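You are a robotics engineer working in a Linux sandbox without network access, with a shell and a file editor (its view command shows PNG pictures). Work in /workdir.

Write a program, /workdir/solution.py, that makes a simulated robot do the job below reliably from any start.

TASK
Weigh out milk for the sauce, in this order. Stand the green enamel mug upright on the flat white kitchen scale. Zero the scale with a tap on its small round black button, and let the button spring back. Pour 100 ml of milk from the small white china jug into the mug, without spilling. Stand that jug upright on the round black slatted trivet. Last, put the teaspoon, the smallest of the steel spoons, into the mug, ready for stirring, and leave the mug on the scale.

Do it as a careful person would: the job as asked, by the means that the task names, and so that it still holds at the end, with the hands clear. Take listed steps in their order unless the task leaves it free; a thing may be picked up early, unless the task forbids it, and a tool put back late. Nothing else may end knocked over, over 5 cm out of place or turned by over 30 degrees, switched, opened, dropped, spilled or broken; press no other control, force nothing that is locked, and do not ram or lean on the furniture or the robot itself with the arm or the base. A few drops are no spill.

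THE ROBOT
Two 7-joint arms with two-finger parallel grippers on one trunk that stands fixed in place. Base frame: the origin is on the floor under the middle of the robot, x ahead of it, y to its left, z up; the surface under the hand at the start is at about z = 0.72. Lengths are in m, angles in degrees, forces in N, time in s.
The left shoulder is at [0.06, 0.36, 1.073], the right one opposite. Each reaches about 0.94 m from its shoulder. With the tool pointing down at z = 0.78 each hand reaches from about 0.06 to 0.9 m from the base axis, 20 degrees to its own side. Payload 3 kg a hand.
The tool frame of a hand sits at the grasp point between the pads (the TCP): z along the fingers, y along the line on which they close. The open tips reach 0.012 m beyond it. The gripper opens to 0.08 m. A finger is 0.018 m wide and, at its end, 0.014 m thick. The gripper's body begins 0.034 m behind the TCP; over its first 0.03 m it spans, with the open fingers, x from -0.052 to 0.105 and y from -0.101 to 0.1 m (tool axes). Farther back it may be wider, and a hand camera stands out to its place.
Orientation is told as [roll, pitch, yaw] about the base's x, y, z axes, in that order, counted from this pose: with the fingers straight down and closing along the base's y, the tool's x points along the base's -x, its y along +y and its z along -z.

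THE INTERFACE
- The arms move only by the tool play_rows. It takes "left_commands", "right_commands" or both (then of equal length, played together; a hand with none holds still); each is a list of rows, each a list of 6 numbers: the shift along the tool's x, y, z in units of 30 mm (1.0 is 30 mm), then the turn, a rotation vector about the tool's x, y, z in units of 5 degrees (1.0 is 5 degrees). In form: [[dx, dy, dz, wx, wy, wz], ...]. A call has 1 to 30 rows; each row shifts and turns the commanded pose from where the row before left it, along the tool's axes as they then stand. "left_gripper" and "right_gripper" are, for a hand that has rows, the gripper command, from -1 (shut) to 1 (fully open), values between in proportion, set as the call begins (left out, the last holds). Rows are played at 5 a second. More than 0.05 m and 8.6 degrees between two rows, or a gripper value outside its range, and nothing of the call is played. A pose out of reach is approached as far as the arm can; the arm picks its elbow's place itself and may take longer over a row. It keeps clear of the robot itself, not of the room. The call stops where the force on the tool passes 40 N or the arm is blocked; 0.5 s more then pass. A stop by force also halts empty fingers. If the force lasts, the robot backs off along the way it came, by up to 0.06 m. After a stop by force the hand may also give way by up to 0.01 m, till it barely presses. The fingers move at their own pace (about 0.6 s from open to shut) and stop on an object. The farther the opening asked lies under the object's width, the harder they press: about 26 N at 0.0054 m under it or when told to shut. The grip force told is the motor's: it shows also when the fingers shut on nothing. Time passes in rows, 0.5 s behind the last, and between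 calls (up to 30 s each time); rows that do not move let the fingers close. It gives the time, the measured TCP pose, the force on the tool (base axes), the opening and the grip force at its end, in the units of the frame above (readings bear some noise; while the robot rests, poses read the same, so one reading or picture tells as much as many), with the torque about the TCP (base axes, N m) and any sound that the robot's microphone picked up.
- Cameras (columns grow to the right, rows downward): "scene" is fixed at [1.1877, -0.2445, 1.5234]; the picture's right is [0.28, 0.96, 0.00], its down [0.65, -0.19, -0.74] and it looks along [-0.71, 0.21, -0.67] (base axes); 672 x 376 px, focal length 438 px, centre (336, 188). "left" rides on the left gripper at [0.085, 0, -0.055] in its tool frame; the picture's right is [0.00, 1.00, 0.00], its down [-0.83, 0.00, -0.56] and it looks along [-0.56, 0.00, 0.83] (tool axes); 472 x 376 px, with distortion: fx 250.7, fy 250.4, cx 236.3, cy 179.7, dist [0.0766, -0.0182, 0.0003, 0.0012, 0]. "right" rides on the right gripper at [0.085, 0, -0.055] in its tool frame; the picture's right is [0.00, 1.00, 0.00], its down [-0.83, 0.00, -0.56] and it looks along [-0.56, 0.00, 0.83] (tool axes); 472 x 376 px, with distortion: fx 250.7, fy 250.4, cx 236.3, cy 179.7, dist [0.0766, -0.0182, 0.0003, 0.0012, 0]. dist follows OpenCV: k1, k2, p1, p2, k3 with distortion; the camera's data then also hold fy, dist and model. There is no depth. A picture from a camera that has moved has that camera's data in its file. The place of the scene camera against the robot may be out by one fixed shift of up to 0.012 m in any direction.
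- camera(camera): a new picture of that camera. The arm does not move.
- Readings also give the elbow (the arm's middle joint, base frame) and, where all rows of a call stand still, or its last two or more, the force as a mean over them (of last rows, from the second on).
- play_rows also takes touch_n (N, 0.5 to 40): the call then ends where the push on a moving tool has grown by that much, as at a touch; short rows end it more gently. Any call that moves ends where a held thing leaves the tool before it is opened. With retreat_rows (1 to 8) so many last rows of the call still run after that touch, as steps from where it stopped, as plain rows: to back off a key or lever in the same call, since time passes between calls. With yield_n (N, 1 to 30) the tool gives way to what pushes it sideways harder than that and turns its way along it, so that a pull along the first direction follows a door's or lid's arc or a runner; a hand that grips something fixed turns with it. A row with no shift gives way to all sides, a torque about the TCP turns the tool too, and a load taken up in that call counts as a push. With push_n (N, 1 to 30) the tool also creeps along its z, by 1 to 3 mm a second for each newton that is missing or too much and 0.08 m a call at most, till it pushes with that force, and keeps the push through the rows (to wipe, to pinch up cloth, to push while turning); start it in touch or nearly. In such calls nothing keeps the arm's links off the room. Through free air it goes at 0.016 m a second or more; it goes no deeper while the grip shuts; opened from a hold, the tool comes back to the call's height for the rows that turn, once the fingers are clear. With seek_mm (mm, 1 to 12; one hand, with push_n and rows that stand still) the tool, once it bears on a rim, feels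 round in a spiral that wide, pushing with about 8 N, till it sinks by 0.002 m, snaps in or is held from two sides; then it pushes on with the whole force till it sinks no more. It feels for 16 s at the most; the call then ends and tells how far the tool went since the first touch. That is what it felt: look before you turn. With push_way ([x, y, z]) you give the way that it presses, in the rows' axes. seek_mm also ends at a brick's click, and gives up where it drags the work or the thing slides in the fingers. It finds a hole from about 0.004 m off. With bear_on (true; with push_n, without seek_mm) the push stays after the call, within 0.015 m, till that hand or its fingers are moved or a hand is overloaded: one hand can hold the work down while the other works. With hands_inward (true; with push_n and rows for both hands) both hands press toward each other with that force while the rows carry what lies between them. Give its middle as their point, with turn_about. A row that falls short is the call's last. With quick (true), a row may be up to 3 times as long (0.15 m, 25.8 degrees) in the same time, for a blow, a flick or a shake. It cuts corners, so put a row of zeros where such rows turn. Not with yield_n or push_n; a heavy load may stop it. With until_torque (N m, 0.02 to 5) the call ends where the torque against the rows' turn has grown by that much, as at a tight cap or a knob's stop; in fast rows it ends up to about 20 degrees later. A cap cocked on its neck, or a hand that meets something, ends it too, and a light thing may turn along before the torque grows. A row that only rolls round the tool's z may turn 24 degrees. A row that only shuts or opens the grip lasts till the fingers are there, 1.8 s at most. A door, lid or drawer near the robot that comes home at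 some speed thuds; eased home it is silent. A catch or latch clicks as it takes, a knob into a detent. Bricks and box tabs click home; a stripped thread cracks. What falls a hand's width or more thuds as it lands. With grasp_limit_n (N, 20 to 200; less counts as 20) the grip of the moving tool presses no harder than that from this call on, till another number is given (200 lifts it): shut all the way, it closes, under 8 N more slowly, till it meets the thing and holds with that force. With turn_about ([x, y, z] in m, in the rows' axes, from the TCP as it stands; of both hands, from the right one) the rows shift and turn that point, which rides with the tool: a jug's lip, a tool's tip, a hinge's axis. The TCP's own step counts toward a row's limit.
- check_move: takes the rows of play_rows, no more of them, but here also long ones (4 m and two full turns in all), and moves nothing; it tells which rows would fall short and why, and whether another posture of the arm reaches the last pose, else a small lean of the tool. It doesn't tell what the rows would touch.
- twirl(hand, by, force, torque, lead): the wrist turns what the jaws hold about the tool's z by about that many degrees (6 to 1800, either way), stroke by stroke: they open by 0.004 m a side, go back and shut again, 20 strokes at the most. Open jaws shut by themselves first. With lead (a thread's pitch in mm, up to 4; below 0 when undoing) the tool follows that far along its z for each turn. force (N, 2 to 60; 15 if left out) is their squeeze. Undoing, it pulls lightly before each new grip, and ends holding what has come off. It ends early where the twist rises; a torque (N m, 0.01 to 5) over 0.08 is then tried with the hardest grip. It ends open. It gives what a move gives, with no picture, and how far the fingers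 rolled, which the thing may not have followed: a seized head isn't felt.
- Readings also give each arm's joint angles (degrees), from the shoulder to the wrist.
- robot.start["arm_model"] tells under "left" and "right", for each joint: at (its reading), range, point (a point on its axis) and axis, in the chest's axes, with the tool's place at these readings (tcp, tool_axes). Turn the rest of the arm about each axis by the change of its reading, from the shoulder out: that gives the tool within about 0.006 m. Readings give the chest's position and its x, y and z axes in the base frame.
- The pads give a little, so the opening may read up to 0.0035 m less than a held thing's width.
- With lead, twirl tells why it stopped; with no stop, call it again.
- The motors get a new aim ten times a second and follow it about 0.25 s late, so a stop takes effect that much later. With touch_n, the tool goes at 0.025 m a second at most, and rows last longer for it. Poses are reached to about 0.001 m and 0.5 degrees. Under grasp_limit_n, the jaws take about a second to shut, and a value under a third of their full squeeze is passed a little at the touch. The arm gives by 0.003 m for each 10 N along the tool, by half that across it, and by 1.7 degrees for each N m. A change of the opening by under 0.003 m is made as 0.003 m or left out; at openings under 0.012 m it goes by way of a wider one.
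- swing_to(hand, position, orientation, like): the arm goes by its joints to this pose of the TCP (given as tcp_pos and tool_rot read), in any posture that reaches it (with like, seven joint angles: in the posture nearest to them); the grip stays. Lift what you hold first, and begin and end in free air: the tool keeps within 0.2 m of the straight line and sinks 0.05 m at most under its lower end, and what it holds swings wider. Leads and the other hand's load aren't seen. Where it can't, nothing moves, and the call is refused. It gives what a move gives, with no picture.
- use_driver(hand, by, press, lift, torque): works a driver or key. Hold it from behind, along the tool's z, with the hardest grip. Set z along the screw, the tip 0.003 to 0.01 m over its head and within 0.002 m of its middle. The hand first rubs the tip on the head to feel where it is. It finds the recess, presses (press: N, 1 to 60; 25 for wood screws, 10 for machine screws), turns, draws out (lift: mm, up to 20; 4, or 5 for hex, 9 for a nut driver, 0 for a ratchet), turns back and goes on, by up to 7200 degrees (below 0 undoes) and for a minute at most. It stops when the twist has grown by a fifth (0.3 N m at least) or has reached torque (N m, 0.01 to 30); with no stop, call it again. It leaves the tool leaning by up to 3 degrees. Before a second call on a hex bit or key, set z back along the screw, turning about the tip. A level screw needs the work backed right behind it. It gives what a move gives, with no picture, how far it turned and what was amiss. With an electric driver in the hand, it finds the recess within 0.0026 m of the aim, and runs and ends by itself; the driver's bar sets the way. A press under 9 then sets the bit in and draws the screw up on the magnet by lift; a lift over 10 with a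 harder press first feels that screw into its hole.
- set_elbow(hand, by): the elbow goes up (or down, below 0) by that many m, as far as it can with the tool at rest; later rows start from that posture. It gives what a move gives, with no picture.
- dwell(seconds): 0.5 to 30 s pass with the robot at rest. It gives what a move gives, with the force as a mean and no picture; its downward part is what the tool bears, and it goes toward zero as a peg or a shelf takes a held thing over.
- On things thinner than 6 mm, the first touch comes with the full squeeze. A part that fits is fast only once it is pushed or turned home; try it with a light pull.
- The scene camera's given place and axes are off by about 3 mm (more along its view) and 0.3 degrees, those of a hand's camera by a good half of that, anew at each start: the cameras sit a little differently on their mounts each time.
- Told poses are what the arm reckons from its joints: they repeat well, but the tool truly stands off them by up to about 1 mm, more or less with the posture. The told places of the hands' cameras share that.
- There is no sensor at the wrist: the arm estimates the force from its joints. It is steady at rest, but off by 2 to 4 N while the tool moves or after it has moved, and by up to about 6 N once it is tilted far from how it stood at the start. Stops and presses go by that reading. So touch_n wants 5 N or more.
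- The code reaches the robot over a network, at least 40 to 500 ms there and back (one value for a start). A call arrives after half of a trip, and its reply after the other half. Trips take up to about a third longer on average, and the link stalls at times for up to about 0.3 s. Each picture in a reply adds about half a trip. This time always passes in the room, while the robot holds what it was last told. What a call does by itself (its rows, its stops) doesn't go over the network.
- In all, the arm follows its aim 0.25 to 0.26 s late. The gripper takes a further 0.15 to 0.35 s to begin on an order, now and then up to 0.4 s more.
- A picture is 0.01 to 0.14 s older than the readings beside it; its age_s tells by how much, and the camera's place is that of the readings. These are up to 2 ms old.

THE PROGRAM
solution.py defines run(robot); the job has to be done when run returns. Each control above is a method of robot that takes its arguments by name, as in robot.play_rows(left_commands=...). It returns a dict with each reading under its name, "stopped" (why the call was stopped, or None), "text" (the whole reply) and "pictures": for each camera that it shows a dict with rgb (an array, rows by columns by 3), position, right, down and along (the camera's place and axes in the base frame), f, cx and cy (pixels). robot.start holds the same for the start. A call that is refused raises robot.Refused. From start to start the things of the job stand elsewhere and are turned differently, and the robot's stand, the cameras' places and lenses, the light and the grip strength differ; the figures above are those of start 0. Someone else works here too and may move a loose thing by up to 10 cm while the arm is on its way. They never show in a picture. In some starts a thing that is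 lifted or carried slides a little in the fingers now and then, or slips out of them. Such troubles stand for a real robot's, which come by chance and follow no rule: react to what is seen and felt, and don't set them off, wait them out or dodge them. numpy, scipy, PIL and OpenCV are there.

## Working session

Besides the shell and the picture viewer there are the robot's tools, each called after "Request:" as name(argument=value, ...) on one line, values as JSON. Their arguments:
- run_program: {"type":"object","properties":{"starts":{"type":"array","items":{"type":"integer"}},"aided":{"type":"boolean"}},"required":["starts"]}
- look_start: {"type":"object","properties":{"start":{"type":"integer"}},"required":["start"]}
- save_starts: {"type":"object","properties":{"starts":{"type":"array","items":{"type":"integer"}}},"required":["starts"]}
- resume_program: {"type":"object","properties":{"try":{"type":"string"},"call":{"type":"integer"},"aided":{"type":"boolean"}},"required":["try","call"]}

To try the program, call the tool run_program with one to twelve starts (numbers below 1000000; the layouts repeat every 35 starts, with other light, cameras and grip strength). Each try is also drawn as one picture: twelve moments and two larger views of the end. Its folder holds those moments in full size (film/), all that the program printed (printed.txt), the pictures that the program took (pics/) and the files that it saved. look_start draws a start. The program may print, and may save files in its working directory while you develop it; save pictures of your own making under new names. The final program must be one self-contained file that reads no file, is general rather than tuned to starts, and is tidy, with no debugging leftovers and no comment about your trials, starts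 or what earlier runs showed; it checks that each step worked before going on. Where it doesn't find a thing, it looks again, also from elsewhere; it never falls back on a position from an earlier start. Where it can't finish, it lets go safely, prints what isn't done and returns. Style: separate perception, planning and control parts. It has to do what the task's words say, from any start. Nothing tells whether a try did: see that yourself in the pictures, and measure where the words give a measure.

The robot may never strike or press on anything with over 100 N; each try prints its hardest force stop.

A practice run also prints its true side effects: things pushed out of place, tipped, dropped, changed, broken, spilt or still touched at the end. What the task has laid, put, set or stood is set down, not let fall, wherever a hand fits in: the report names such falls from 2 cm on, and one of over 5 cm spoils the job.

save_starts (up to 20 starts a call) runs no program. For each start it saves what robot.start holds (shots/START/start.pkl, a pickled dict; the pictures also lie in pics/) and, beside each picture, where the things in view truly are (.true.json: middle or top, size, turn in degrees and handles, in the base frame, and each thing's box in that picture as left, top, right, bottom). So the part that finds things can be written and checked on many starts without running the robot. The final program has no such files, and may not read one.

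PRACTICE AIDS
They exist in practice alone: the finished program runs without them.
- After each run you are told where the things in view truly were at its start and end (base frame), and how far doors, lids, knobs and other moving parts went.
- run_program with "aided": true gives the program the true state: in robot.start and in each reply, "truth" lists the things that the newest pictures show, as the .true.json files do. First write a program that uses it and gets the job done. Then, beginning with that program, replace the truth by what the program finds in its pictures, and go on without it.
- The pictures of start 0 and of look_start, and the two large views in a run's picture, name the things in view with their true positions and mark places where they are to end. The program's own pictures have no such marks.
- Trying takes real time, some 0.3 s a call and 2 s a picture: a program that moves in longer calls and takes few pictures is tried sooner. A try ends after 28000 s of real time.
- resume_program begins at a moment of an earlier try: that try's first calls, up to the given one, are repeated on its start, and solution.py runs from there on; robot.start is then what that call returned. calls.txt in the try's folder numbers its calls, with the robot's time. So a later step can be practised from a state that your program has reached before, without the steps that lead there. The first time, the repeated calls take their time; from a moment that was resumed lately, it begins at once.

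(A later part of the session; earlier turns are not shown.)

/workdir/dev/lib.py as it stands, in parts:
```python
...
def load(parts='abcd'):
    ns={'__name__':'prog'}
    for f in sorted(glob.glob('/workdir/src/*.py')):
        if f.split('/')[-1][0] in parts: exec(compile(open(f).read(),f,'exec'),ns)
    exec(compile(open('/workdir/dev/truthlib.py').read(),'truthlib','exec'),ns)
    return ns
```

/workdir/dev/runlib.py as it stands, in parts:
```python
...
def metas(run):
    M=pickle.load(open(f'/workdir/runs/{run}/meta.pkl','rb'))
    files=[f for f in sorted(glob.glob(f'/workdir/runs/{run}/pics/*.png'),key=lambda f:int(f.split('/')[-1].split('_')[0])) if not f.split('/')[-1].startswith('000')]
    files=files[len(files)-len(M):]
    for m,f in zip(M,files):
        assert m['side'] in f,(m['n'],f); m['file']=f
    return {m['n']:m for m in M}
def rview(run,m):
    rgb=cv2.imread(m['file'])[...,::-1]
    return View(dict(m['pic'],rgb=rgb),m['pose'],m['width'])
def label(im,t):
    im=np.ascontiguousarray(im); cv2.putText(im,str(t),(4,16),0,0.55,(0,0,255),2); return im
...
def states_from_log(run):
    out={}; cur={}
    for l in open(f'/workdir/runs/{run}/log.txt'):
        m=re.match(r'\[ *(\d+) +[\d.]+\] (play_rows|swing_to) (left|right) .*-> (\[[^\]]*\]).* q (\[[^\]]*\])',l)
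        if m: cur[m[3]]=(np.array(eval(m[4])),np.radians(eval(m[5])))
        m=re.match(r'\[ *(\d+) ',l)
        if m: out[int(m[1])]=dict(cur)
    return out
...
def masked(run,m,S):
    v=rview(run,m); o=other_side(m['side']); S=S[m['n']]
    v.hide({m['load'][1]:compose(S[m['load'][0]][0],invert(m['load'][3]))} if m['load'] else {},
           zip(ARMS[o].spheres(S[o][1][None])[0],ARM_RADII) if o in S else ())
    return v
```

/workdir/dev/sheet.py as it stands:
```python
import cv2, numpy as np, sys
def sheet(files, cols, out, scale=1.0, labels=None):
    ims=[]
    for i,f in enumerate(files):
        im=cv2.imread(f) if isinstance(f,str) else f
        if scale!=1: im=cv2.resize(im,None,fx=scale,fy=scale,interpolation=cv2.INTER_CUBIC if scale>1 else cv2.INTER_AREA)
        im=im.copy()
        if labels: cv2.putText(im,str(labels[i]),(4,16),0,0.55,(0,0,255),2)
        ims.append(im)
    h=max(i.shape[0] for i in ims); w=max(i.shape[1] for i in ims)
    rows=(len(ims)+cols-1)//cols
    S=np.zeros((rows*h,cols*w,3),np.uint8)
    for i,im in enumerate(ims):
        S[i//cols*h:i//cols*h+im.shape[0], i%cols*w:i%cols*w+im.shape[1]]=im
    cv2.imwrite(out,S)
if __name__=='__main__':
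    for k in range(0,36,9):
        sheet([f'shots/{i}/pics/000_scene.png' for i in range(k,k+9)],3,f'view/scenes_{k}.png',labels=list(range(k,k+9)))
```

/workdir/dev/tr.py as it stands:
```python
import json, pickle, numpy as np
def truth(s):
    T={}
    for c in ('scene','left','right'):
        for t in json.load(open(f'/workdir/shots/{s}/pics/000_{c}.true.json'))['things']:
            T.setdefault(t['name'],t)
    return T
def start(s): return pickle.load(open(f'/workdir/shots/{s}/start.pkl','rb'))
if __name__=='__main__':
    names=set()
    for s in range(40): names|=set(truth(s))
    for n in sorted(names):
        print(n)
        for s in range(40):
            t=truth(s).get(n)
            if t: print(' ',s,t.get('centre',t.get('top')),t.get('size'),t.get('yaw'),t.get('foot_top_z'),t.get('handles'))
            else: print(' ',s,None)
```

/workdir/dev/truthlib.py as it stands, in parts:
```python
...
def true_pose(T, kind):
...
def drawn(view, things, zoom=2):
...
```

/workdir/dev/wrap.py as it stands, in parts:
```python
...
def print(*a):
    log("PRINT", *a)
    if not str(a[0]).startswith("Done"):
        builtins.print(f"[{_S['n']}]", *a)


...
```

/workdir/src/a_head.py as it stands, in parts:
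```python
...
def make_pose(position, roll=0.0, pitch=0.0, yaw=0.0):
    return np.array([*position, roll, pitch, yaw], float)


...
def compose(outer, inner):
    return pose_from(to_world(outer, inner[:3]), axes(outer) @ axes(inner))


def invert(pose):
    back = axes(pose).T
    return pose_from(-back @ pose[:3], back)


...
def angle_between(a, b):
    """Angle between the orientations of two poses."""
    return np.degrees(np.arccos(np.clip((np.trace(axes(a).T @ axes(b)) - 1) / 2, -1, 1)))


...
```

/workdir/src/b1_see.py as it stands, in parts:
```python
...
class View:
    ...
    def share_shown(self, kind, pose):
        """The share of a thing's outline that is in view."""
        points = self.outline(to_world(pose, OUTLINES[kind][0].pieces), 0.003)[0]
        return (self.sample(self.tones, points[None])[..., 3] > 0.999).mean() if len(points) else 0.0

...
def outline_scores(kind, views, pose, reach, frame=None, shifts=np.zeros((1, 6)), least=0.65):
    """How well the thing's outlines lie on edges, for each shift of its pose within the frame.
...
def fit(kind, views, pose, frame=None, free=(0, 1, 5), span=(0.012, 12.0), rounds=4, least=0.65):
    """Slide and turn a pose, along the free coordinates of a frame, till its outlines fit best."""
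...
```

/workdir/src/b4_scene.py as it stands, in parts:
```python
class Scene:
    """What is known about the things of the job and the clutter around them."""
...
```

```bash
cd /workdir; ls dev runs; cat dev/wrap.py dev/truthlib.py dev/lib.py dev/runlib.py dev/lg.sh dev/sub.py dev/t_plan.py
```

```text
dev:
am.py
base.py
data.py
e1.py
e2.py
e3.py
e4.py
kin.py
lg.sh
lib.py
pk.py
runlib.py
s1.py
sheet.py
sub.py
t_col.py
t_disp.py
t_gl.py
t_hand.py
t_hit.py
t_lens.py
t_ocr.py
t_ocr2.py
t_ov.py
t_plan.py
t_rel.py
t_search.py
t_shape.py
t_shape2.py
t_show.py
t_sp.py
tr.py
truthlib.py
wrap.py

runs:
003_start0
004_start9
005_start9
006_start13
007_start0
007_start14
007_start17
007_start2
007_start20
007_start22
007_start27
007_start3
007_start5
007_start6
008_start0
008_start13
008_start24
008_start9
009_start13
010_start13
011_start0
011_start13
011_start24
011_start9


# ---------------------------------------------------------------- development logging
import pickle, time as _time, traceback, builtins
np.set_printoptions(precision=4, suppress=True, linewidth=250)
MAXCALLS = 380
Job.ATTEMPTS = 4
_LOG, _META, _S = [], [], {"n": 0, "truth": {}, "t": 0, "tag": ""}


def log(*a):
    _LOG.append(f"[{_S['n']:3d} {_S['t']:6.1f}] " + " ".join(str(x) for x in a))


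def print(*a):
    log("PRINT", *a)
    if not str(a[0]).startswith("Done"):
        builtins.print(f"[{_S['n']}]", *a)


def _true(kind):
    t = _S["truth"].get(TRUE_NAMES[kind])
    if t is None:
        return None
    try:
        return true_jug(t) if kind == "jug" and t.get("tilt", 0) > 0.5 and "handles" in t else true_pose(_S["truth"], kind)
    except Exception:
        return None


def _err(kind, pose):
    t = _true(kind)
    if t is None or pose is None:
        return "notruth"
    return f"err {((pose[:3] - t[:3]) * 1000).round(1)} {wrap(pose[3:] - t[3:]).round(1)} tilt {_S['truth'][TRUE_NAMES[kind]].get('tilt')}"


_call0 = Rig._call
def _call(self, control, **k):
    _S["n"] += 1
    if _S["n"] == MAXCALLS:
        raise Unfinished("DEV call cap")
    try:
        r = _call0(self, control, **k)
    except Exception as e:
        log(control, "REFUSED", str(e)[:300])
        raise
    _S["t"] = self.readings["t"]
    side = k.get("hand") or k.get("camera") or ("left" if "left_commands" in k else "right")
    if control == "camera":
        _S["truth"] = {}
        for t in r.get("truth") or []:
            if "centre" in t or t["name"] not in _S["truth"]:
                _S["truth"][t["name"]] = t
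        _META.append({"n": _S["n"], "side": side, "pic": {a: b for a, b in r["pictures"][side].items() if a != "rgb"},
                      "pose": self.pose(side), "width": self.width(side), "truth": _S["truth"],
                      "poses": {s: self.pose(s) for s in SIDES}, "joints": {s: self.joints(s) for s in SIDES},
                      "things": dict(_S["job"].things) if "job" in _S else {}, "load": _S["job"].worker.load and tuple(map(lambda x: tuple(x) if isinstance(x, Grip) else x, _S["job"].worker.load))})
        log("camera", side)
    else:
        extra = {a: b for a, b in k.items() if "commands" not in a and a not in ("position", "orientation", "like", "hand")}
        log(control, side, len(k.get(side + "_commands", [])), extra, "->", self.pose(side).round(4).tolist(), "w", self.width(side), "g", self.readings[side + "_grasp_force"],
            "F", self.readings[side + "_force"], "q", np.degrees(self.joints(side)).round().astype(int).tolist(),
            ("STOP " + str(r["stopped"])[:150]) if r["stopped"] else "", *[f"{a}={r[a]}" for a in r if "sound" in a and r[a]])
    return r
Rig._call = _call

_move0 = Rig.move
def _move(self, side, *poses, **k):
    ok = _move0(self, side, *poses, **k)
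    if not ok:
        log("  move short", (self.pose(side) - poses[-1]).round(4))
    return ok
Rig.move = _move

_adopt0 = Scene._adopt
def _adopt(self, kind, s):
    log("  SEE", kind, round(float(s.score), 2), None if s.pose is None else s.pose.round(4), _err(kind, s.pose))
    return _adopt0(self, kind, s)
Scene._adopt = _adopt

_hold0 = fit_hold
def fit_hold(kind, view, hand, hold):
    s = _hold0(kind, view, hand, hold)
    log("  HOLD", kind, round(float(s.score), 2), s.pose.round(4), _err(kind, compose(hand, invert(s.pose))))
    return s

_read0 = Display.read
def _read(self, view, scale):
    g = _read0(self, view, scale)
    log("  READ", g)
    return g
Display.read = _read

_enter0 = Worker.enter
def _enter(self, plans):
    p = _enter0(self, plans)
    log("  PLAN", p.side, round(p.cost, 1), "of", len(plans), p.choice.hand.round(3) if isinstance(p.choice, Grip) else "", np.degrees(p.joints[0]).round())
    return p
Worker.enter = _enter

_init0 = Job.__init__
def _init(self, robot):
    _S["job"] = self
    _init0(self, robot)
Job.__init__ = _init

_run0 = run
def run(robot):
    t0 = _time.process_time()
    try:
        _run0(robot)
    except Exception:
        builtins.print(traceback.format_exc()[-1500:]); log(traceback.format_exc())
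    finally:
        builtins.print("left:", list(_S["job"].steps), "milk", _S["job"].milk, "t", _S["t"], "calls", _S["n"], "cpu", round(_time.process_time() - t0))
        open("log.txt", "w").write("\n".join(_LOG) + "\n")
        pickle.dump(_META, open("meta.pkl", "wb"))

TRUE_NAMES = {"mug": "enamel mug", "jug": "milk jug", "spoon": "teaspoon", "scale": "kitchen scale", "trivet": "trivet"}


CLUSTER = {"kitchen scale": (-0.018, 0, 0.17, 0.22, -90, 0.738), "ladle": (0.017, 0.255, 0.309, 0.082, 180, 0.807),
           "groundnut bowl": (-0.068, -0.195, 0.15, 0.148, 180, 0.788), "mortar": (0.082, -0.22, 0.13, 0.127, 180, 0.81),
           "serving spoon": (0.017, 0.155, 0.268, 0.057, 180, 0.742), "salt dish": (0.042, -0.365, 0.09, 0.088, 180, 0.766),
           "pestle": (0.132, -0.015, 0.15, 0.04, 90, 0.759), "utensil crock": (0.257, 0.125, 0.11, 0.11, 0, 0.88),
           "bowl of boiled managu": (0.0, -0.55, 0.2, 0.2, 0, 0.8)}


def completed(T):
    T = dict(T)
    pan = T["kitchen scale pan"]["top"]
    for name, (dx, dy, a, b, yaw, top) in CLUSTER.items():
        T.setdefault(name, {"centre": [pan[0] + dx, pan[1] + dy, 0], "size": [a, b], "yaw": yaw, "foot_top_z": [TABLE, top]})
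    return T


def true_pose(T, kind):
    t = T.get(TRUE_NAMES[kind])
    if t is None:
        return None
    yaw = t["yaw"]
    if kind == "trivet":
        c = t.get("centre", t.get("top"))
        return make_pose((c[0], c[1], TABLE))
    c, foot = np.array(t["centre"], float), t["foot_top_z"][0]
    if kind == "mug":
        c = c - 0.016 * heading(yaw)
    if kind == "jug":
        c, yaw = c - 0.0175 * heading(yaw), yaw + 180
    if kind == "scale":
        yaw += 90
    return make_pose((c[0], c[1], foot), yaw=wrap(yaw))


def true_relief(T):
    relief = Relief(np.full(Relief.SHAPE, TABLE), np.zeros(Relief.SHAPE, bool))
    P = relief.places
    for name, t in T.items():
        if "foot_top_z" not in t or name in ("enamel mug", "milk jug", "teaspoon") or t["foot_top_z"][0] > 0.76:
            continue
        local = (P - [*t["centre"][:2], 0]) @ axes(make_pose((0, 0, 0), yaw=t["yaw"]))
        a, b = t["size"][0] / 2, t["size"][1] / 2
        top = t["foot_top_z"][1]
        if abs(a - b) < 0.006:
            inside = np.hypot(local[..., 0], local[..., 1]) < a
        else:
            inside = (np.abs(local[..., 0]) < a) & (np.abs(local[..., 1]) < b)
        if name == "ladle":
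            inside &= (local[..., 0] > a - 0.08) | (np.abs(local[..., 1]) < 0.012)
        relief.heights[inside] = np.maximum(relief.heights[inside], top)
    pan = T["kitchen scale"]["centre"]
    relief.clear[:] = (relief.heights <= TABLE) & (P[..., 0] > pan[0] - 0.42) & (P[..., 1] < pan[1] + 0.52)
    return relief


def view_of(pic, state, side):
    return View(pic, np.r_[state[side + "_tcp_pos"], state[side + "_tool_rot"]], state[side + "_gripper_width"])


def load_view(f):
    import pickle
    d = pickle.load(open(f, "rb"))
    return view_of(d["pic"], d["state"], "left" if "left" in f.split("/")[-1] else "right"), d


def drawn(view, things, zoom=2):
    im = cv2.resize(view.rgb[:, :, ::-1].astype(np.uint8), None, fx=zoom, fy=zoom, interpolation=cv2.INTER_CUBIC)
    for c in cv2.findContours((view.tones[..., 3] < 0.5).astype(np.uint8), cv2.RETR_LIST, cv2.CHAIN_APPROX_NONE)[0]:
        cv2.polylines(im, [c * zoom], True, (0, 255, 255))
    for kind, pose in things:
        if pose is None:
            continue
        for pieces, *_ in OUTLINES[kind]:
            P, N = view.outline(to_world(pose, pieces), 2 * view.pixel_size(pose))
            for p in view.project(P):
                cv2.circle(im, tuple(int(round(x * 16)) for x in (p + 0.5) * zoom - 0.5), 10, (0, 0, 255), -1, shift=4)
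    return im


def true_jug(m):
    c = np.array(m["centre"]); az = m["yaw"] + 180
    h = np.array(m["handles"][0]) - c
    t = np.degrees(np.arctan2(h[2], -h @ heading(az)) - np.arctan2(0.014, 0.053))
    p = make_pose((0, 0, 0), pitch=m["tilt"] * (1 if t > 0 else -1), yaw=az)
    p[:3] = c - axes(p) @ [-0.0175, 0, 0.05]
    return p
"""Load the program's parts into one namespace, plus helpers that use the truth."""
import glob, sys, numpy as np
sys.path.insert(0,'/workdir/dev')
def load(parts='abcd'):
    ns={'__name__':'prog'}
    for f in sorted(glob.glob('/workdir/src/*.py')):
        if f.split('/')[-1][0] in parts: exec(compile(open(f).read(),f,'exec'),ns)
    exec(compile(open('/workdir/dev/truthlib.py').read(),'truthlib','exec'),ns)
    return ns
import pickle, sys, cv2, glob
from lib import load
_main=__name__=='__main__'; ns=load('abcd'); globals().update(ns)
from sheet import sheet
np.set_printoptions(precision=4,suppress=True,linewidth=220)
def metas(run):
    M=pickle.load(open(f'/workdir/runs/{run}/meta.pkl','rb'))
    files=[f for f in sorted(glob.glob(f'/workdir/runs/{run}/pics/*.png'),key=lambda f:int(f.split('/')[-1].split('_')[0])) if not f.split('/')[-1].startswith('000')]
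    files=files[len(files)-len(M):]
    for m,f in zip(M,files):
        assert m['side'] in f,(m['n'],f); m['file']=f
    return {m['n']:m for m in M}
def rview(run,m):
    rgb=cv2.imread(m['file'])[...,::-1]
    return View(dict(m['pic'],rgb=rgb),m['pose'],m['width'])
def label(im,t):
    im=np.ascontiguousarray(im); cv2.putText(im,str(t),(4,16),0,0.55,(0,0,255),2); return im
def warp(view,scale,res=0.0003):
    u,v=np.meshgrid(np.arange(-0.036,0.036,res),np.arange(-0.016,0.016,res))
    return view.sample(view.rgb,to_world(scale,SCALE_DISPLAY+np.dstack([-v,-u,0*u])))[...,::-1].astype(np.uint8)
if _main:
    ims=[]
    for a in sys.argv[2:]:
        run,nums=a.split(':'); M=metas(run)
        for n in nums.split(','):
            kinds=n.lstrip('0123456789'); n=int(n[:len(n)-len(kinds)]); m=M[n]; v=rview(run,m); th=[]
            if 'h' in kinds and m['load']: th.append((m['load'][1],compose(m['pose'],invert(m['load'][3]))))
            for c,k in zip('mjsct',('mug','jug','spoon','scale','trivet')):
                if c in kinds: th.append((k,m['things'][k]))
            ims.append(label(drawn(v,th,1) if kinds else v.rgb[...,::-1].astype(np.uint8),f'{run[-7:]} {n}'))
    sheet(ims,int(sys.argv[1]),'/workdir/view/a.png')

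import re
def states_from_log(run):
    out={}; cur={}
    for l in open(f'/workdir/runs/{run}/log.txt'):
        m=re.match(r'\[ *(\d+) +[\d.]+\] (play_rows|swing_to) (left|right) .*-> (\[[^\]]*\]).* q (\[[^\]]*\])',l)
        if m: cur[m[3]]=(np.array(eval(m[4])),np.radians(eval(m[5])))
        m=re.match(r'\[ *(\d+) ',l)
        if m: out[int(m[1])]=dict(cur)
    return out
_st=pickle.load(open('/workdir/shots/0/start.pkl','rb'))
ARMS={s:Arm(_st['arm_model'][s],np.array(_st['chest position']),np.array(_st['chest axes'])) for s in SIDES}
def masked(run,m,S):
    v=rview(run,m); o=other_side(m['side']); S=S[m['n']]
    v.hide({m['load'][1]:compose(S[m['load'][0]][0],invert(m['load'][3]))} if m['load'] else {},
           zip(ARMS[o].spheres(S[o][1][None])[0],ARM_RADII) if o in S else ())
    return v
#!/bin/bash
# lg.sh run from to [pattern]
awk -v a=$2 -v b=$3 '{n=substr($0,2,3)+0; if(n>=a&&n<=b)print}' /workdir/runs/$1/log.txt | grep -v "\] camera" | grep -E "${4:-.}" | sed -E 's/ +/ /g; s/play_rows/P/; s/the commanded pose is now the measured one//' | cut -c1-${W:-190}
def sub(f, *pairs):
    s=open(f).read()
    for a,b in pairs:
        assert s.count(a)==1,(f,a,s.count(a))
        s=s.replace(a,b)
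    open(f,'w').write(s)
import sys,time; from lib import load
globals().update(load('abc'))
from data import *
np.set_printoptions(precision=3,suppress=True,linewidth=200)
def best(ps): return min(ps,key=lambda p:p.cost) if ps else None
def desc(p): return 'NONE' if p is None else f'{p.side[0]}{p.cost:.1f}'
def both(ps): return '/'.join(desc(best([p for p in ps if p.side==sd])) for sd in SIDES)
for s in map(int,sys.argv[2:]):
    T=completed(truth(s)); st=start(s); t0=time.time()
    P=Planner(st); th={k:true_pose(T,k) for k in TRUE_NAMES}
    if th['scale'] is None: continue
    if sys.argv[1]=='c': base=Carver([view_of(pic,x,tag.split('_')[1]) for _,tag,pic,x in list(starts_data([s]))+list(survey_data([s]))],th).relief()
    else: base=true_relief(T)
    def rel(*ex): return base.with_things({k:v for k,v in th.items() if k not in ex})
    out=[s,th['scale'][:2]]
    def fetch(kind,goals):
        r=rel(kind); on=lambda pose:P.hauls(kind,pose,GRIPS[kind][0](pose,r),goals,r)
        ps=on(th[kind]); out.extend([kind,both(ps)])
        if not ps or ps[0].cost>5:
            t=time.time(); st=P.stopovers(on,th[kind],r); p2=P.hauls(kind,th[kind],GRIPS[kind][1](th[kind],r),lambda sd,h:st,r)
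            out.append(f'(stop {len(st)} {both(p2)} {time.time()-t:.0f}s)')
            if p2 and (not ps or p2[0].cost+2<ps[0].cost):
                ps=on(compose(p2[0].path[-1],invert(p2[0].choice.hand))); out.append(both(ps))
        return ps
    p=fetch('mug',lambda sd,h:mug_goals(th['scale'],P.shoulders))[0]
    th['mug']=compose(p.path[-1],invert(p.choice.hand))
    r=rel(); ps=sum([P.tap(sd,th['scale'],r) for sd in SIDES],[]); out+=['tap',both(ps),best(ps).path[-1][3:]]
    pl=fetch('jug',lambda sd,h:pour_goals(th['mug'],h,P.arms[sd].shoulder)); r=rel('jug')
    for sd in SIDES:
      for p in [p for p in pl if p.side==sd][:3]:
        w=best(P.watch(p,th['scale'],th['mug']))
        out.append('w'+desc(w))
        if w:
            i=-len(POUR_TILTS)-1
            d=best(P.deliver(sd,'jug',p.path[i],p.choice.hand,p.joints[i],trivet_goals(th['trivet']),r))
            out.append('t'+desc(d)); break
    th['jug']=raised(th['trivet'],TRIVET_HEIGHT)
    ps=fetch('spoon',lambda sd,h:spoon_goals(th['mug'],h))
    if ps: out+=[ps[0].choice.hand[3:],round(compose(ps[0].path[-1],invert(ps[0].choice.hand))[4])]
    print(*out,f'{time.time()-t0:.0f}s',flush=True)
```

```bash
cd /workdir/dev; python - <<'E'
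from runlib import *
M=metas('011_start24')
last=None
for n,m in M.items():
    T=m['truth']
    o=[]
    for k in ('mug','scale'):
        try: p=true_pose(T,k)
        except Exception: p=None
        o.append(None if p is None else p[[0,1,2,5]].round(3).tolist())
    if o[0] is not None and o!=last: print(n,m['side'],o); last=o
print(M[list(M)[3]]['truth'].get('kitchen scale pan'))
E
python runlib.py 3 011_start9:$(python -c "
import pickle;M=pickle.load(open('/workdir/runs/011_start9/meta.pkl','rb'));print(','.join(str(m['n']) for m in M[-6:]))"); ./lg.sh 011_start9 150 260 "PLAN|PRINT|SEE" | tail -20
```

```text
3 left [[0.267, 0.116, 0.72, -113.0], None]
6 left [[0.267, 0.116, 0.72, -113.0], [0.625, 0.195, 0.72, 0.0]]
9 right [[0.267, 0.116, 0.72, -113.0], None]
13 right [[0.267, 0.116, 0.72, -113.0], [0.625, 0.195, 0.72, 0.0]]
19 right [[0.272, 0.115, 0.733, -107.0], [0.625, 0.195, 0.72, 0.0]]
21 right [[0.272, 0.115, 0.815, -107.0], [0.625, 0.195, 0.72, 0.0]]
23 right [[0.457, 0.154, 0.814, -169.0], [0.625, 0.195, 0.72, 0.0]]
25 right [[0.638, 0.192, 0.815, 128.0], [0.625, 0.195, 0.72, 0.0]]
27 right [[0.639, 0.191, 0.766, 128.0], [0.625, 0.195, 0.72, 0.0]]
33 right [[0.639, 0.193, 0.738, 129.0], [0.625, 0.195, 0.72, 0.0]]
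43 right [[0.609, 0.188, 0.738, 129.0], [0.625, 0.195, 0.72, 0.0]]
50 left [[0.61, 0.189, 0.738, 130.0], [0.625, 0.195, 0.72, 0.0]]
62 left [[0.613, 0.193, 0.738, 133.0], [0.625, 0.195, 0.72, 0.0]]
75 left [[0.698, 0.203, 0.738, 100.0], [0.625, 0.195, 0.72, 0.0]]
107 left [[0.7, 0.206, 0.738, 99.0], [0.625, 0.195, 0.72, 0.0]]
110 left [[0.704, 0.214, 0.738, 97.0], [0.625, 0.195, 0.72, 0.0]]
{'name': 'kitchen scale pan', 'top': [0.643, 0.195, 0.738], 'size': [0.146, 0.14], 'yaw': -90.0}
[150 282.0] SEE jug 0.81 [ 0.3905 -0.3416 0.738 0. -0. 179.7878] err [-1. -0.6 0. ] [ 0. 0. -0.2] tilt 0
[150 282.0] PRINT Done: stand the jug on the trivet
[154 296.8] PLAN left 0.6 of 79 [ -0.05 0. 0.015 0. 20. 180. ] [-11. -16. 24. 144. -7. 66. -36.]
[156 299.1] SEE spoon 0.88 [ 0.3819 0.3427 0.72 0. -0. 127.8423] err [ 1.9 -1.3 0. ] [0. 0. 0.8] tilt 0
[158 301.9] SEE spoon 0.87 [ 0.382 0.343 0.72 0. -0. 127.6516] err [ 2. -1. 0.] [0. 0. 0.7] tilt 0
[171 326.9] SEE mug 0.1 [ 0.853 0.0234 0.72 0. -0. -31.7861] err [117. -18.7 -18. ] [ 0. 0. -151.8] tilt 0
[171 326.9] PRINT Trying again: the mug is not in view.
[173 332.6] PRINT Stopped: there is no place for the spoon. Not done: put the teaspoon into the mug.
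```

View /workdir/view/a.png

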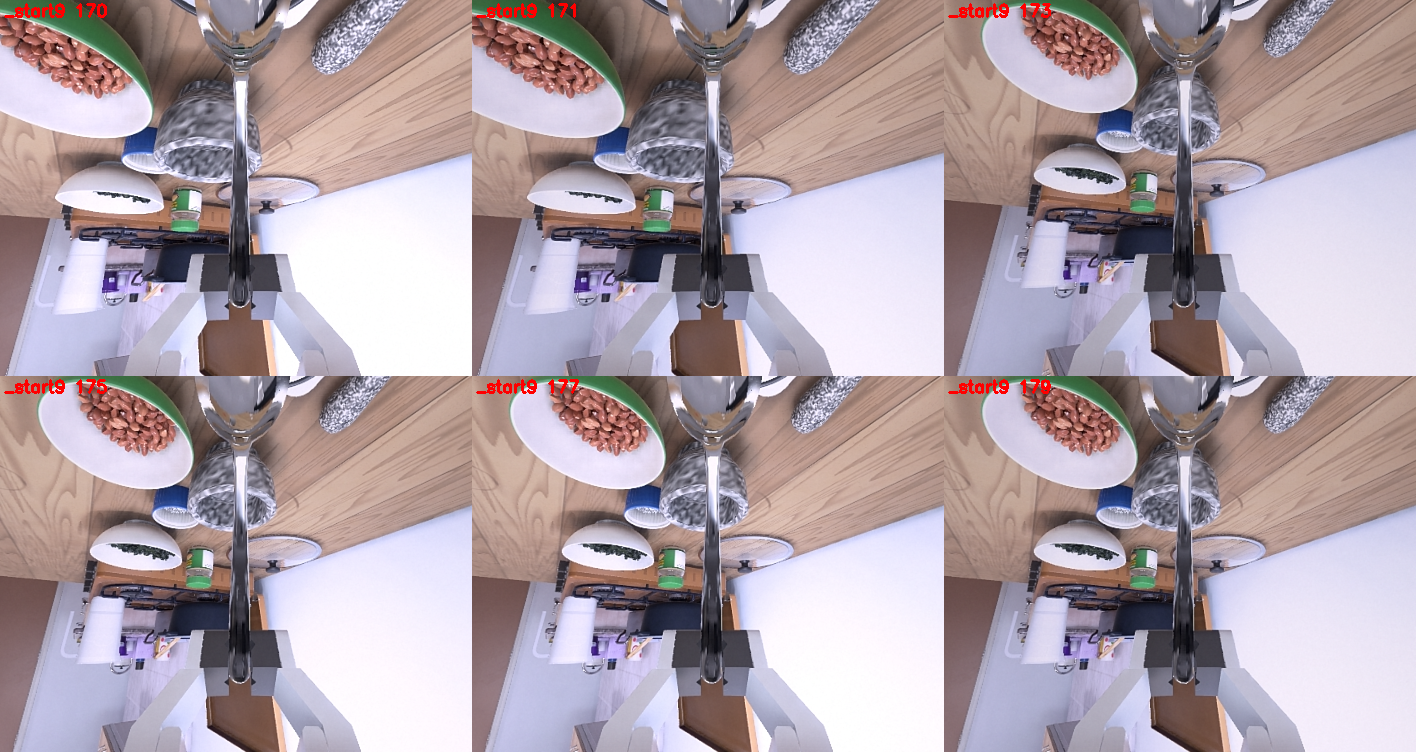

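```bash
cd /workdir/dev; for r in 011_start9 011_start13 011_start24; do echo $r; ./lg.sh $r 40 160 "READ" | tr '\n' ' ' | sed 's/READ//g' | cut -c1-700; echo; done; cat t_gl.py
```

```text
011_start9
[ 50 125.9]  0 [ 72 174.5]  0 [ 75 178.6]  0 [ 78 181.6]  0 [ 81 184.6]  0 [ 84 187.7]  0 [ 87 191.0]  0 [ 90 193.9]  0 [ 93 196.9]  0 [ 96 199.9]  0 [ 99 203.0]  4 [102 206.1]  15 [105 209.1]  27 [108 212.2]  41 [111 215.3]  56 [114 218.5]  72 [117 221.6]  86 [120 224.3]  95 [123 227.2]  99 [126 230.0]  101 [130 236.5]  103 

011_start13
[ 52 110.8]  0 [ 74 152.6]  0 [ 77 156.1]  0 [ 80 158.2]  0 [ 83 160.4]  0 [ 86 162.6]  0 [ 89 164.8]  0 [ 92 167.1]  0 [ 95 169.2]  0 [ 98 171.4]  0 [101 173.6]  2 [104 175.8]  11 [107 178.0]  22 [110 180.2]  35 [113 182.6]  49 [116 184.8]  64 [119 187.1]  80 [122 189.1]  90 [125 191.2]  96 [128 193.2]  99 [131 195.2]  101 [135 200.3]  102 

011_start24
[ 50 107.0]  140 [ 62 132.1]  140 [ 75 161.6]  0 [ 96 201.3]  0 [ 99 204.5]  0 [102 206.4]  0 [105 208.2]  0 [108 209.9]  38 [111 211.7]  3 [112 211.7]  6 [116 216.9]  0 [125 233.6]  0 [132 246.4]  0 

from runlib import *
kind=sys.argv[1]
for run in sys.argv[2:]:
    M=metas(run); S=states_from_log(run); last=None
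    for n,m in M.items():
        if m['load'] and m['load'][1]==kind: continue
        t=true_pose(m['truth'],kind) if kind!='scale' else m['things'].get('scale')
        if t is None or (kind=='mug' and t[2]<0.73): continue
        key=tuple(m['pose'].round(2)[:3]),m['side']
        if m['load'] and m['load'][1]=='jug' and m['load'][0]!=m['side']:
            if n%12>2: continue
        elif key==last or (kind!='mug' and not m['load']): continue
        last=key
        v=masked(run,m,S); share=v.share_shown(kind,t)
        if share<0.1: continue
        f=fit(kind,[v],t,least=0.2,rounds=3)
        off=[]
        for d in (0.025,0.06):
            best=0
            for a in range(0,360,90):
                p=t+np.r_[d*heading(a+20),0,0,0]
                if v.share_shown(kind,p)<0.2: continue
                g=fit(kind,[v],p,least=0.2,rounds=3)
                if flat_distance(g.pose,p)<0.014: best=max(best,g.score)
            off.append(round(float(best),2))
        print(run[-7:],n,m['side'][0],m['load'] and m['load'][1],'share %.2f'%share,'fit %.2f'%f.score,'%.0f mm'%(1000*flat_distance(f.pose,t)),'off',off)
```

```bash
cd /workdir/dev; cat > t_m.py <<'E'
from runlib import *
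ims=[]
for a in sys.argv[2:]:
    run,nums=a.split(':'); M=metas(run); S=states_from_log(run)
    for n in map(int,nums.split(',')):
        m=M[n]; v=masked(run,m,S)
        ims.append(label(drawn(v,[('mug',m['things']['mug'])],1),f'{run[-7:]} {n} {v.share_shown("mug",m["things"]["mug"]):.2f}'))
sheet(ims,int(sys.argv[1]),'/workdir/view/a.png')
E
python t_m.py 4 011_start9:72,75,74,113 011_start13:74,116,73,115 011_start24:96,108,95,107
```

```text
Traceback (most recent call last):
  File "/workdir/dev/t_m.py", line 6, in <module>
    m=M[n]; v=masked(run,m,S)
      ~^^^
KeyError: 73
```

View /workdir/view/a.png

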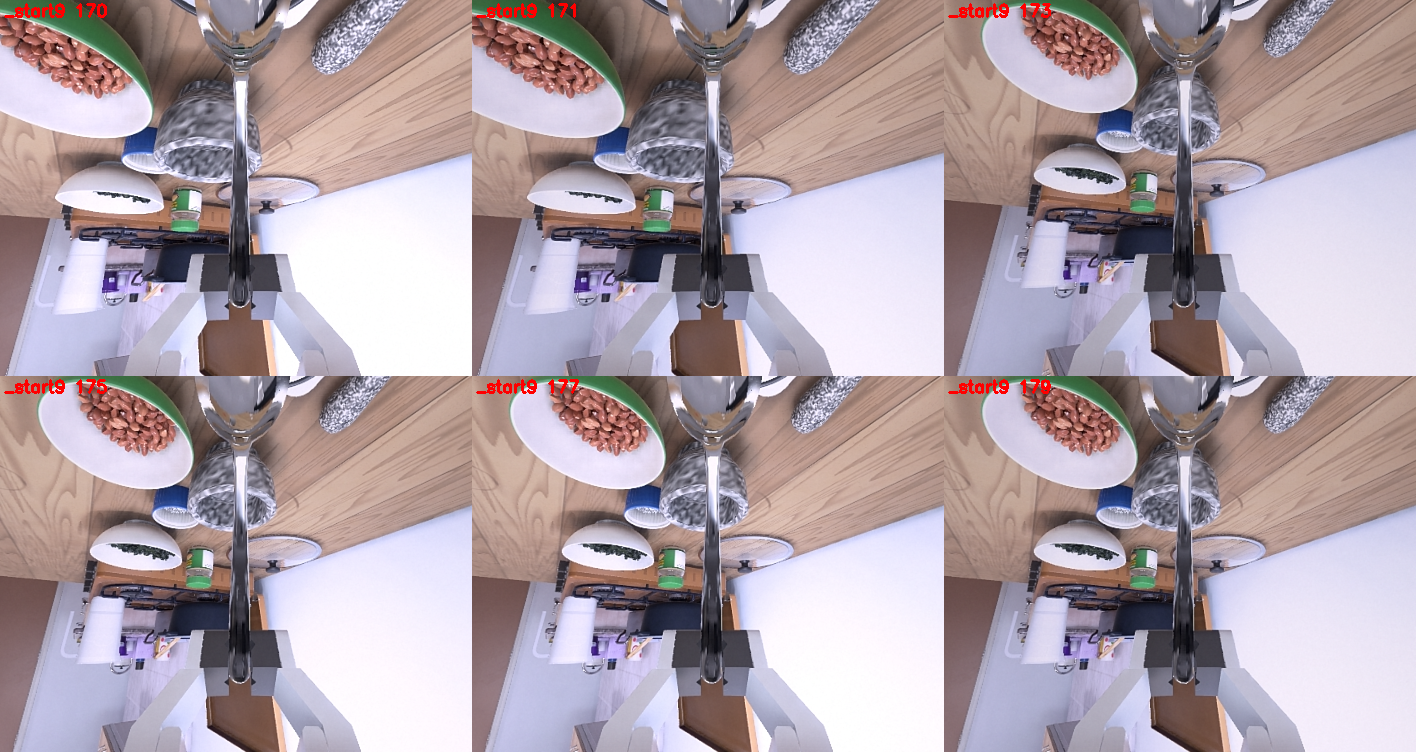

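```bash
cd /workdir/dev; python t_m.py 3 011_start9:72,113,114 011_start13:74,115,116 011_start24:96,107,108
```

```text
(no output)
```

View /workdir/view/a.png

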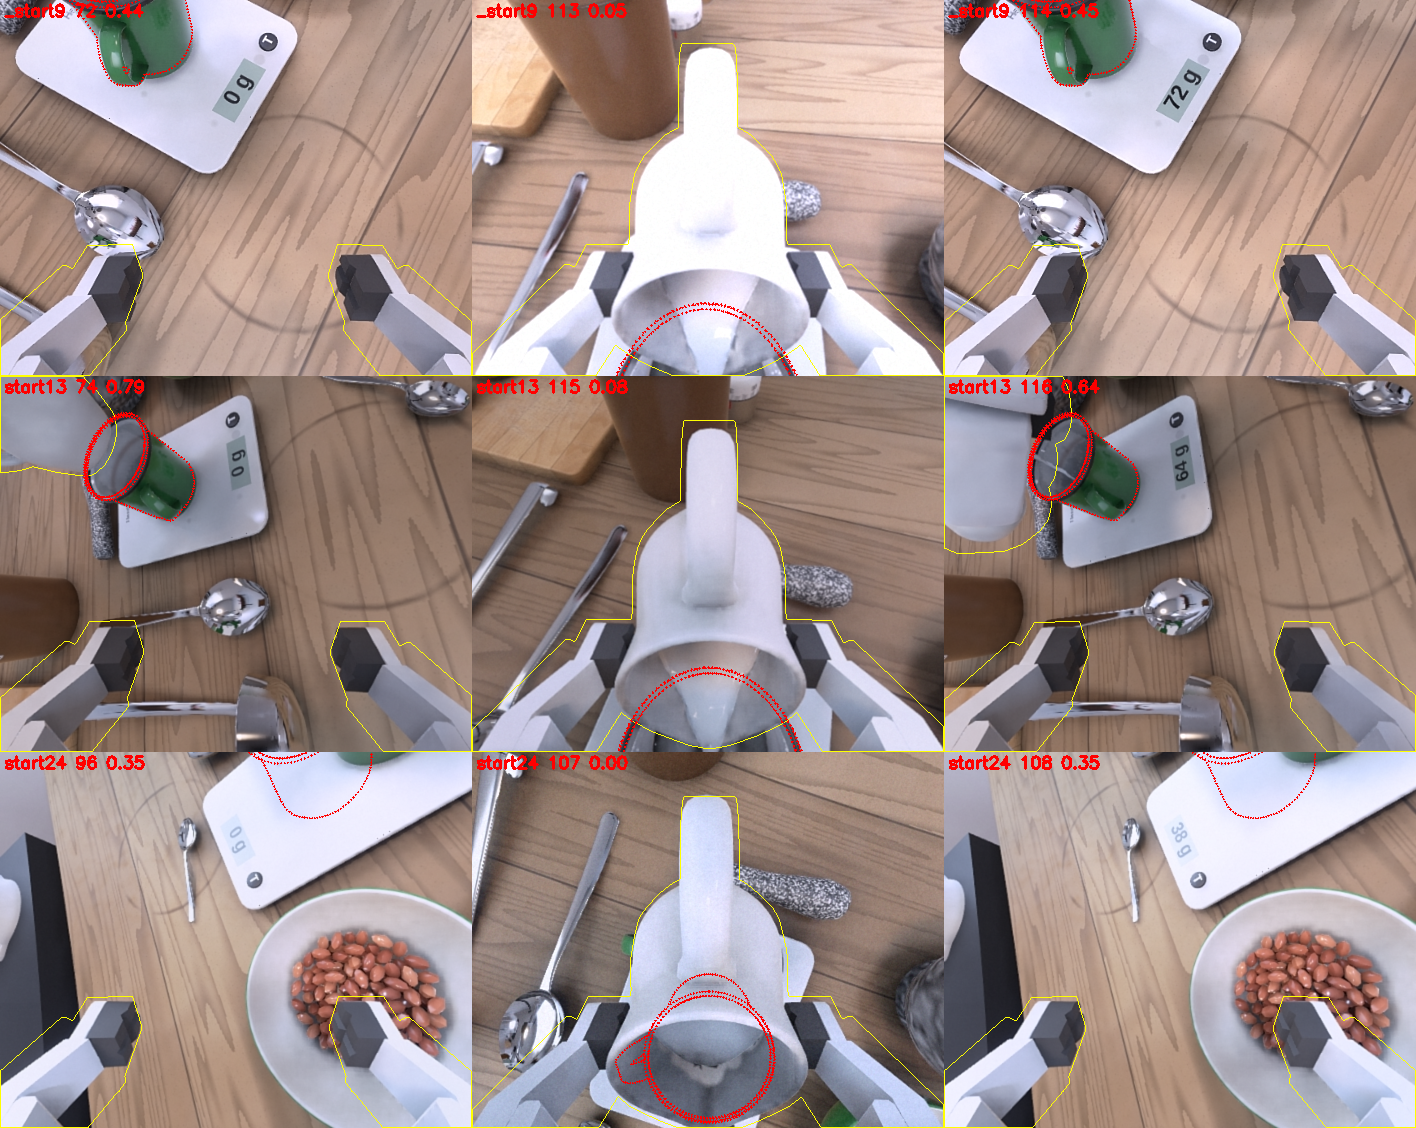

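```bash
cd /workdir/dev; W=330 ./lg.sh 011_start24 90 150 "REFUSED|PLAN|PRINT|swing"; grep -h REFUSED ../runs/0{08,09,10,11}*/log.txt | cut -c1-250 | sed -E 's/^\[[^]]*\]//' | sort | uniq -c | sort -rn | head; cat t_search.py; cat data.py
```

```text
[ 94 198.3] swing_to right 0 {} -> [0.5067, -0.0563, 0.9997, -35.8, 38.9, -136.9] w 0.0 g 29.3 F [1.0, 0.5, -0.1] q [-5, 1, 29, 135, 72, 48, 94] 
[ 94 198.3] PLAN right 6.8 of 6 [-13. 1. 38. 135. 72. 48. 94.]
[122 227.6] swing_to right 0 {} -> [0.3596, -0.4504, 1.1296, 20.2, 13.8, 0.2] w 0.0799 g 0.0 F [-0.2, 0.3, 0.9] q [-7, -32, -15, 139, 7, 92, -17] 
[123 230.6] swing_to right 0 {} -> [0.4446, -0.0511, 0.9997, 0.1, 54.2, -105.0] w 0.0799 g 0.0 F [0.2, -1.0, -0.1] q [1, -12, 33, 149, 101, 38, 54] 
[123 230.6] PLAN right 6.9 of 3 [ 1. -12. 33. 149. 101. 38. 55.]
[127 239.8] swing_to right 0 {} -> [0.3601, -0.4506, 1.13, 20.0, 13.9, 0.0] w 0.0799 g 0.1 F [0.2, 0.2, -0.5] q [-8, -32, -15, 138, 7, 92, -17] 
[128 239.8] swing_to REFUSED it found no way there; nothing moved
[129 239.8] swing_to REFUSED it found no way there; nothing moved
[130 243.4] swing_to right 0 {} -> [0.2787, 0.1327, 1.0, -0.1, 54.2, -165.2] w 0.0799 g 0.0 F [1.0, -2.0, -0.1] q [2, -1, 73, 138, -82, 44, -56] 
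[130 243.4] PLAN right 7.0 of 2 [ -3. -2. 77. 138. -81. 43. -56.]
[134 253.1] swing_to right 0 {} -> [0.3605, -0.4501, 1.1303, 19.9, 14.1, -0.1] w 0.0799 g 0.1 F [-0.8, -0.1, -0.7] q [-7, -32, -15, 138, 7, 92, -17] 
[135 253.1] swing_to REFUSED it found no way there; nothing moved
[136 253.1] swing_to REFUSED it found no way there; nothing moved
[136 253.1] PRINT Stopped: it is out of the arms' reach. Not done: pour 100 ml of milk; stand the jug on the trivet; put the teaspoon into the mug.
      4  swing_to REFUSED it found no way there; nothing moved
import sys,time
from lib import load
ns=load('abc'); globals().update(ns)
from data import *
np.set_printoptions(precision=4,suppress=True,linewidth=220)
mode=sys.argv[1]
for s in map(int,sys.argv[2:]):
    T=completed(truth(s)); V={}
    for _,tag,pic,st in list(starts_data([s]))+(list(survey_data([s])) if s in SURV else []): V[tag]=view_of(pic,st,tag.split('_')[1])
    views=[v for t,v in V.items() if t[0] in mode]
    out=[]
    for kind in TRUE_NAMES:
        t0=time.time(); p=true_pose(T,kind); r=search(kind,views); dt=time.time()-t0
        if r.pose is None: out.append(f'{kind} NONE'); continue
        e=flat_distance(r.pose,p)*1000; a=0 if kind=='trivet' else wrap(r.pose[5]-p[5])
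        bad=e>8 or abs(a)>12
        out.append(f'{kind} {r.score:.2f} {e:4.1f} {a:4.0f}'+(f' BAD(true {fit(kind,views,p).score:.2f})' if bad else '')+f' {dt:.0f}s')
    print(s,' | '.join(out),flush=True)
import glob,pickle
from tr import truth,start
def starts_data(rng=range(40)):
    for s in rng:
        st=start(s)
        for c in ('left','right'): yield s,'start_'+c,st['pictures'][c],st
SURV=(0,2,3,5,6,14,17,20,22,27)
def survey_data(rng=SURV):
    for s in rng:
        for t in ('park','inner'):
            for c in ('left','right'):
                d=pickle.load(open(f'/workdir/runs/007_start{s}/{t}_{c}.pkl','rb')); yield s,f'{t}_{c}',d['pic'],d['state']grep: ../runs/009*/log.txt: No such file or directory
grep: ../runs/010*/log.txt: No such file or directory
```

```bash
cd /workdir/dev; cat > t_hold.py <<'E'
from runlib import *
for run in sys.argv[1:]:
    M=metas(run); looks=None; prev=None; out=[]
    for n,m in M.items():
        L=m['load']
        if not L or L[0]!=m['side']:
            if not L: looks=None
            continue
        kind=L[1]; v=rview(run,m); hand=m['pose']
        first=looks is None
        if first: looks=L[2][1]; out.append(f'\n{run[-7:]} {kind}:')
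        exp=compose(hand,invert(looks)); s0=outline_scores(kind,[v],exp,0.002)[0]
        best=max((fit(kind,[v],compose(compose(hand,make_pose((0,0,0),pitch=sw)),invert(looks)),hand,(0,2,4),(0.009,12.0),5) for sw in (0,-16,16)),key=lambda s:s.score)
        h=compose(invert(best.pose),hand); d=h-looks
        if first or best.score>s0+0.04: out.append(f'[{n} {s0:.2f}>{best.score:.2f} {1000*np.linalg.norm(d[:3]):.0f}mm {angle_between(h,looks):.0f}d]')
        else: out.append(f'{s0:.2f}')
        if first or (best.score>s0+0.1 and best.score>Scene.LIKELY[kind]): looks=h
    print(*out)
E
export OMP_NUM_THREADS=1; (python t_hold.py 011_start9 011_start0 > /tmp/a.txt &  python t_hold.py 011_start13 011_start24 > /tmp/b.txt; wait); cat /tmp/a.txt /tmp/b.txt
```

```text
_start9 mug: [19 0.50>0.54 1mm 0d] 0.51 0.51 0.52 0.51 0.52 
_start9 jug: [61 0.70>0.68 0mm 0d] 0.84 0.48 0.49 0.50 [74 0.59>0.64 2mm 5d] 0.57 0.51 [83 0.39>0.45 7mm 4d] [86 0.40>0.49 9mm 3d] 0.40 [92 0.46>0.53 3mm 2d] [95 0.48>0.54 3mm 0d] 0.53 0.55 0.58 0.62 0.63 0.62 [116 0.62>0.67 1mm 1d] [119 0.63>0.68 1mm 1d] 0.62 0.61 0.63 0.61 0.47 0.46 0.58 0.70 0.72 0.72 
_start9 spoon: [162 0.63>0.63 5mm 11d] 0.60 0.46 [168 0.31>0.36 7mm 9d] [170 0.30>0.36 7mm 10d] [171 0.31>0.35 7mm 11d] [173 0.25>0.32 5mm 9d] [175 0.24>0.31 4mm 3d] [177 0.23>0.30 4mm 7d] [179 0.23>0.31 5mm 8d]

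_start0 mug: [19 0.19>0.55 9mm 2d] 0.55 0.56 0.55 0.55 
_start0 mug: [42 0.20>0.52 10mm 2d] 0.53 0.53 0.46 0.47 
_start0 mug: [65 0.32>0.59 10mm 2d] 0.59 0.51 0.52 0.54 
_start0 mug: [88 0.19>0.57 11mm 1d] 0.55 0.54 0.55 0.54

start13 mug: [19 0.36>0.49 5mm 1d] 0.48 0.47 0.47 [27 0.42>0.50 1mm 1d] [29 0.42>0.48 1mm 1d] [30 0.42>0.48 0mm 1d] 
start13 jug: [63 0.63>0.92 4mm 1d] [65 0.58>0.67 1mm 1d] 0.53 0.52 0.51 0.61 0.67 0.69 [85 0.56>0.69 1mm 1d] [88 0.53>0.65 3mm 2d] 0.65 0.67 0.68 0.70 0.72 0.72 [109 0.67>0.71 3mm 2d] 0.73 0.71 0.71 0.76 0.73 0.72 0.72 0.70 [137 0.40>0.60 2mm 4d] [139 0.40>0.52 6mm 1d] 0.48 0.61 [147 0.71>0.75 3mm 2d] [149 0.72>0.78 3mm 2d] [150 0.72>0.78 3mm 2d] 
start13 spoon: [167 0.67>0.73 4mm 5d] 0.74 [171 0.20>0.33 15mm 29d] [173 0.40>0.44 12mm 16d] [175 0.39>0.49 12mm 16d] [176 0.39>0.48 13mm 16d] [178 0.14>0.20 11mm 27d] [180 0.13>0.32 16mm 31d] 0.73 [184 0.70>0.75 3mm 8d] 
start13 spoon: [208 0.60>0.75 2mm 9d] [210 0.47>0.52 14mm 17d] 0.66 0.74 0.74 
start13 spoon: [232 0.70>0.77 4mm 4d] 0.77 0.50 [238 0.19>0.27 8mm 8d] [241 -0.03>0.02 2mm 24d]

start24 mug: [19 0.04>0.43 4mm 0d] 0.45 [23 0.35>0.41 6mm 2d] [25 0.37>0.43 6mm 4d] [27 0.35>0.40 7mm 4d] 0.37 
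start24 jug: [85 0.73>0.72 1mm 0d] 0.75 0.69 [91 0.47>0.53 1mm 0d] 0.51 0.55 0.55 0.67 0.57 0.63 [114 0.64>0.70 0mm 3d] 0.61 0.46 0.47 0.58 0.77 0.80
```

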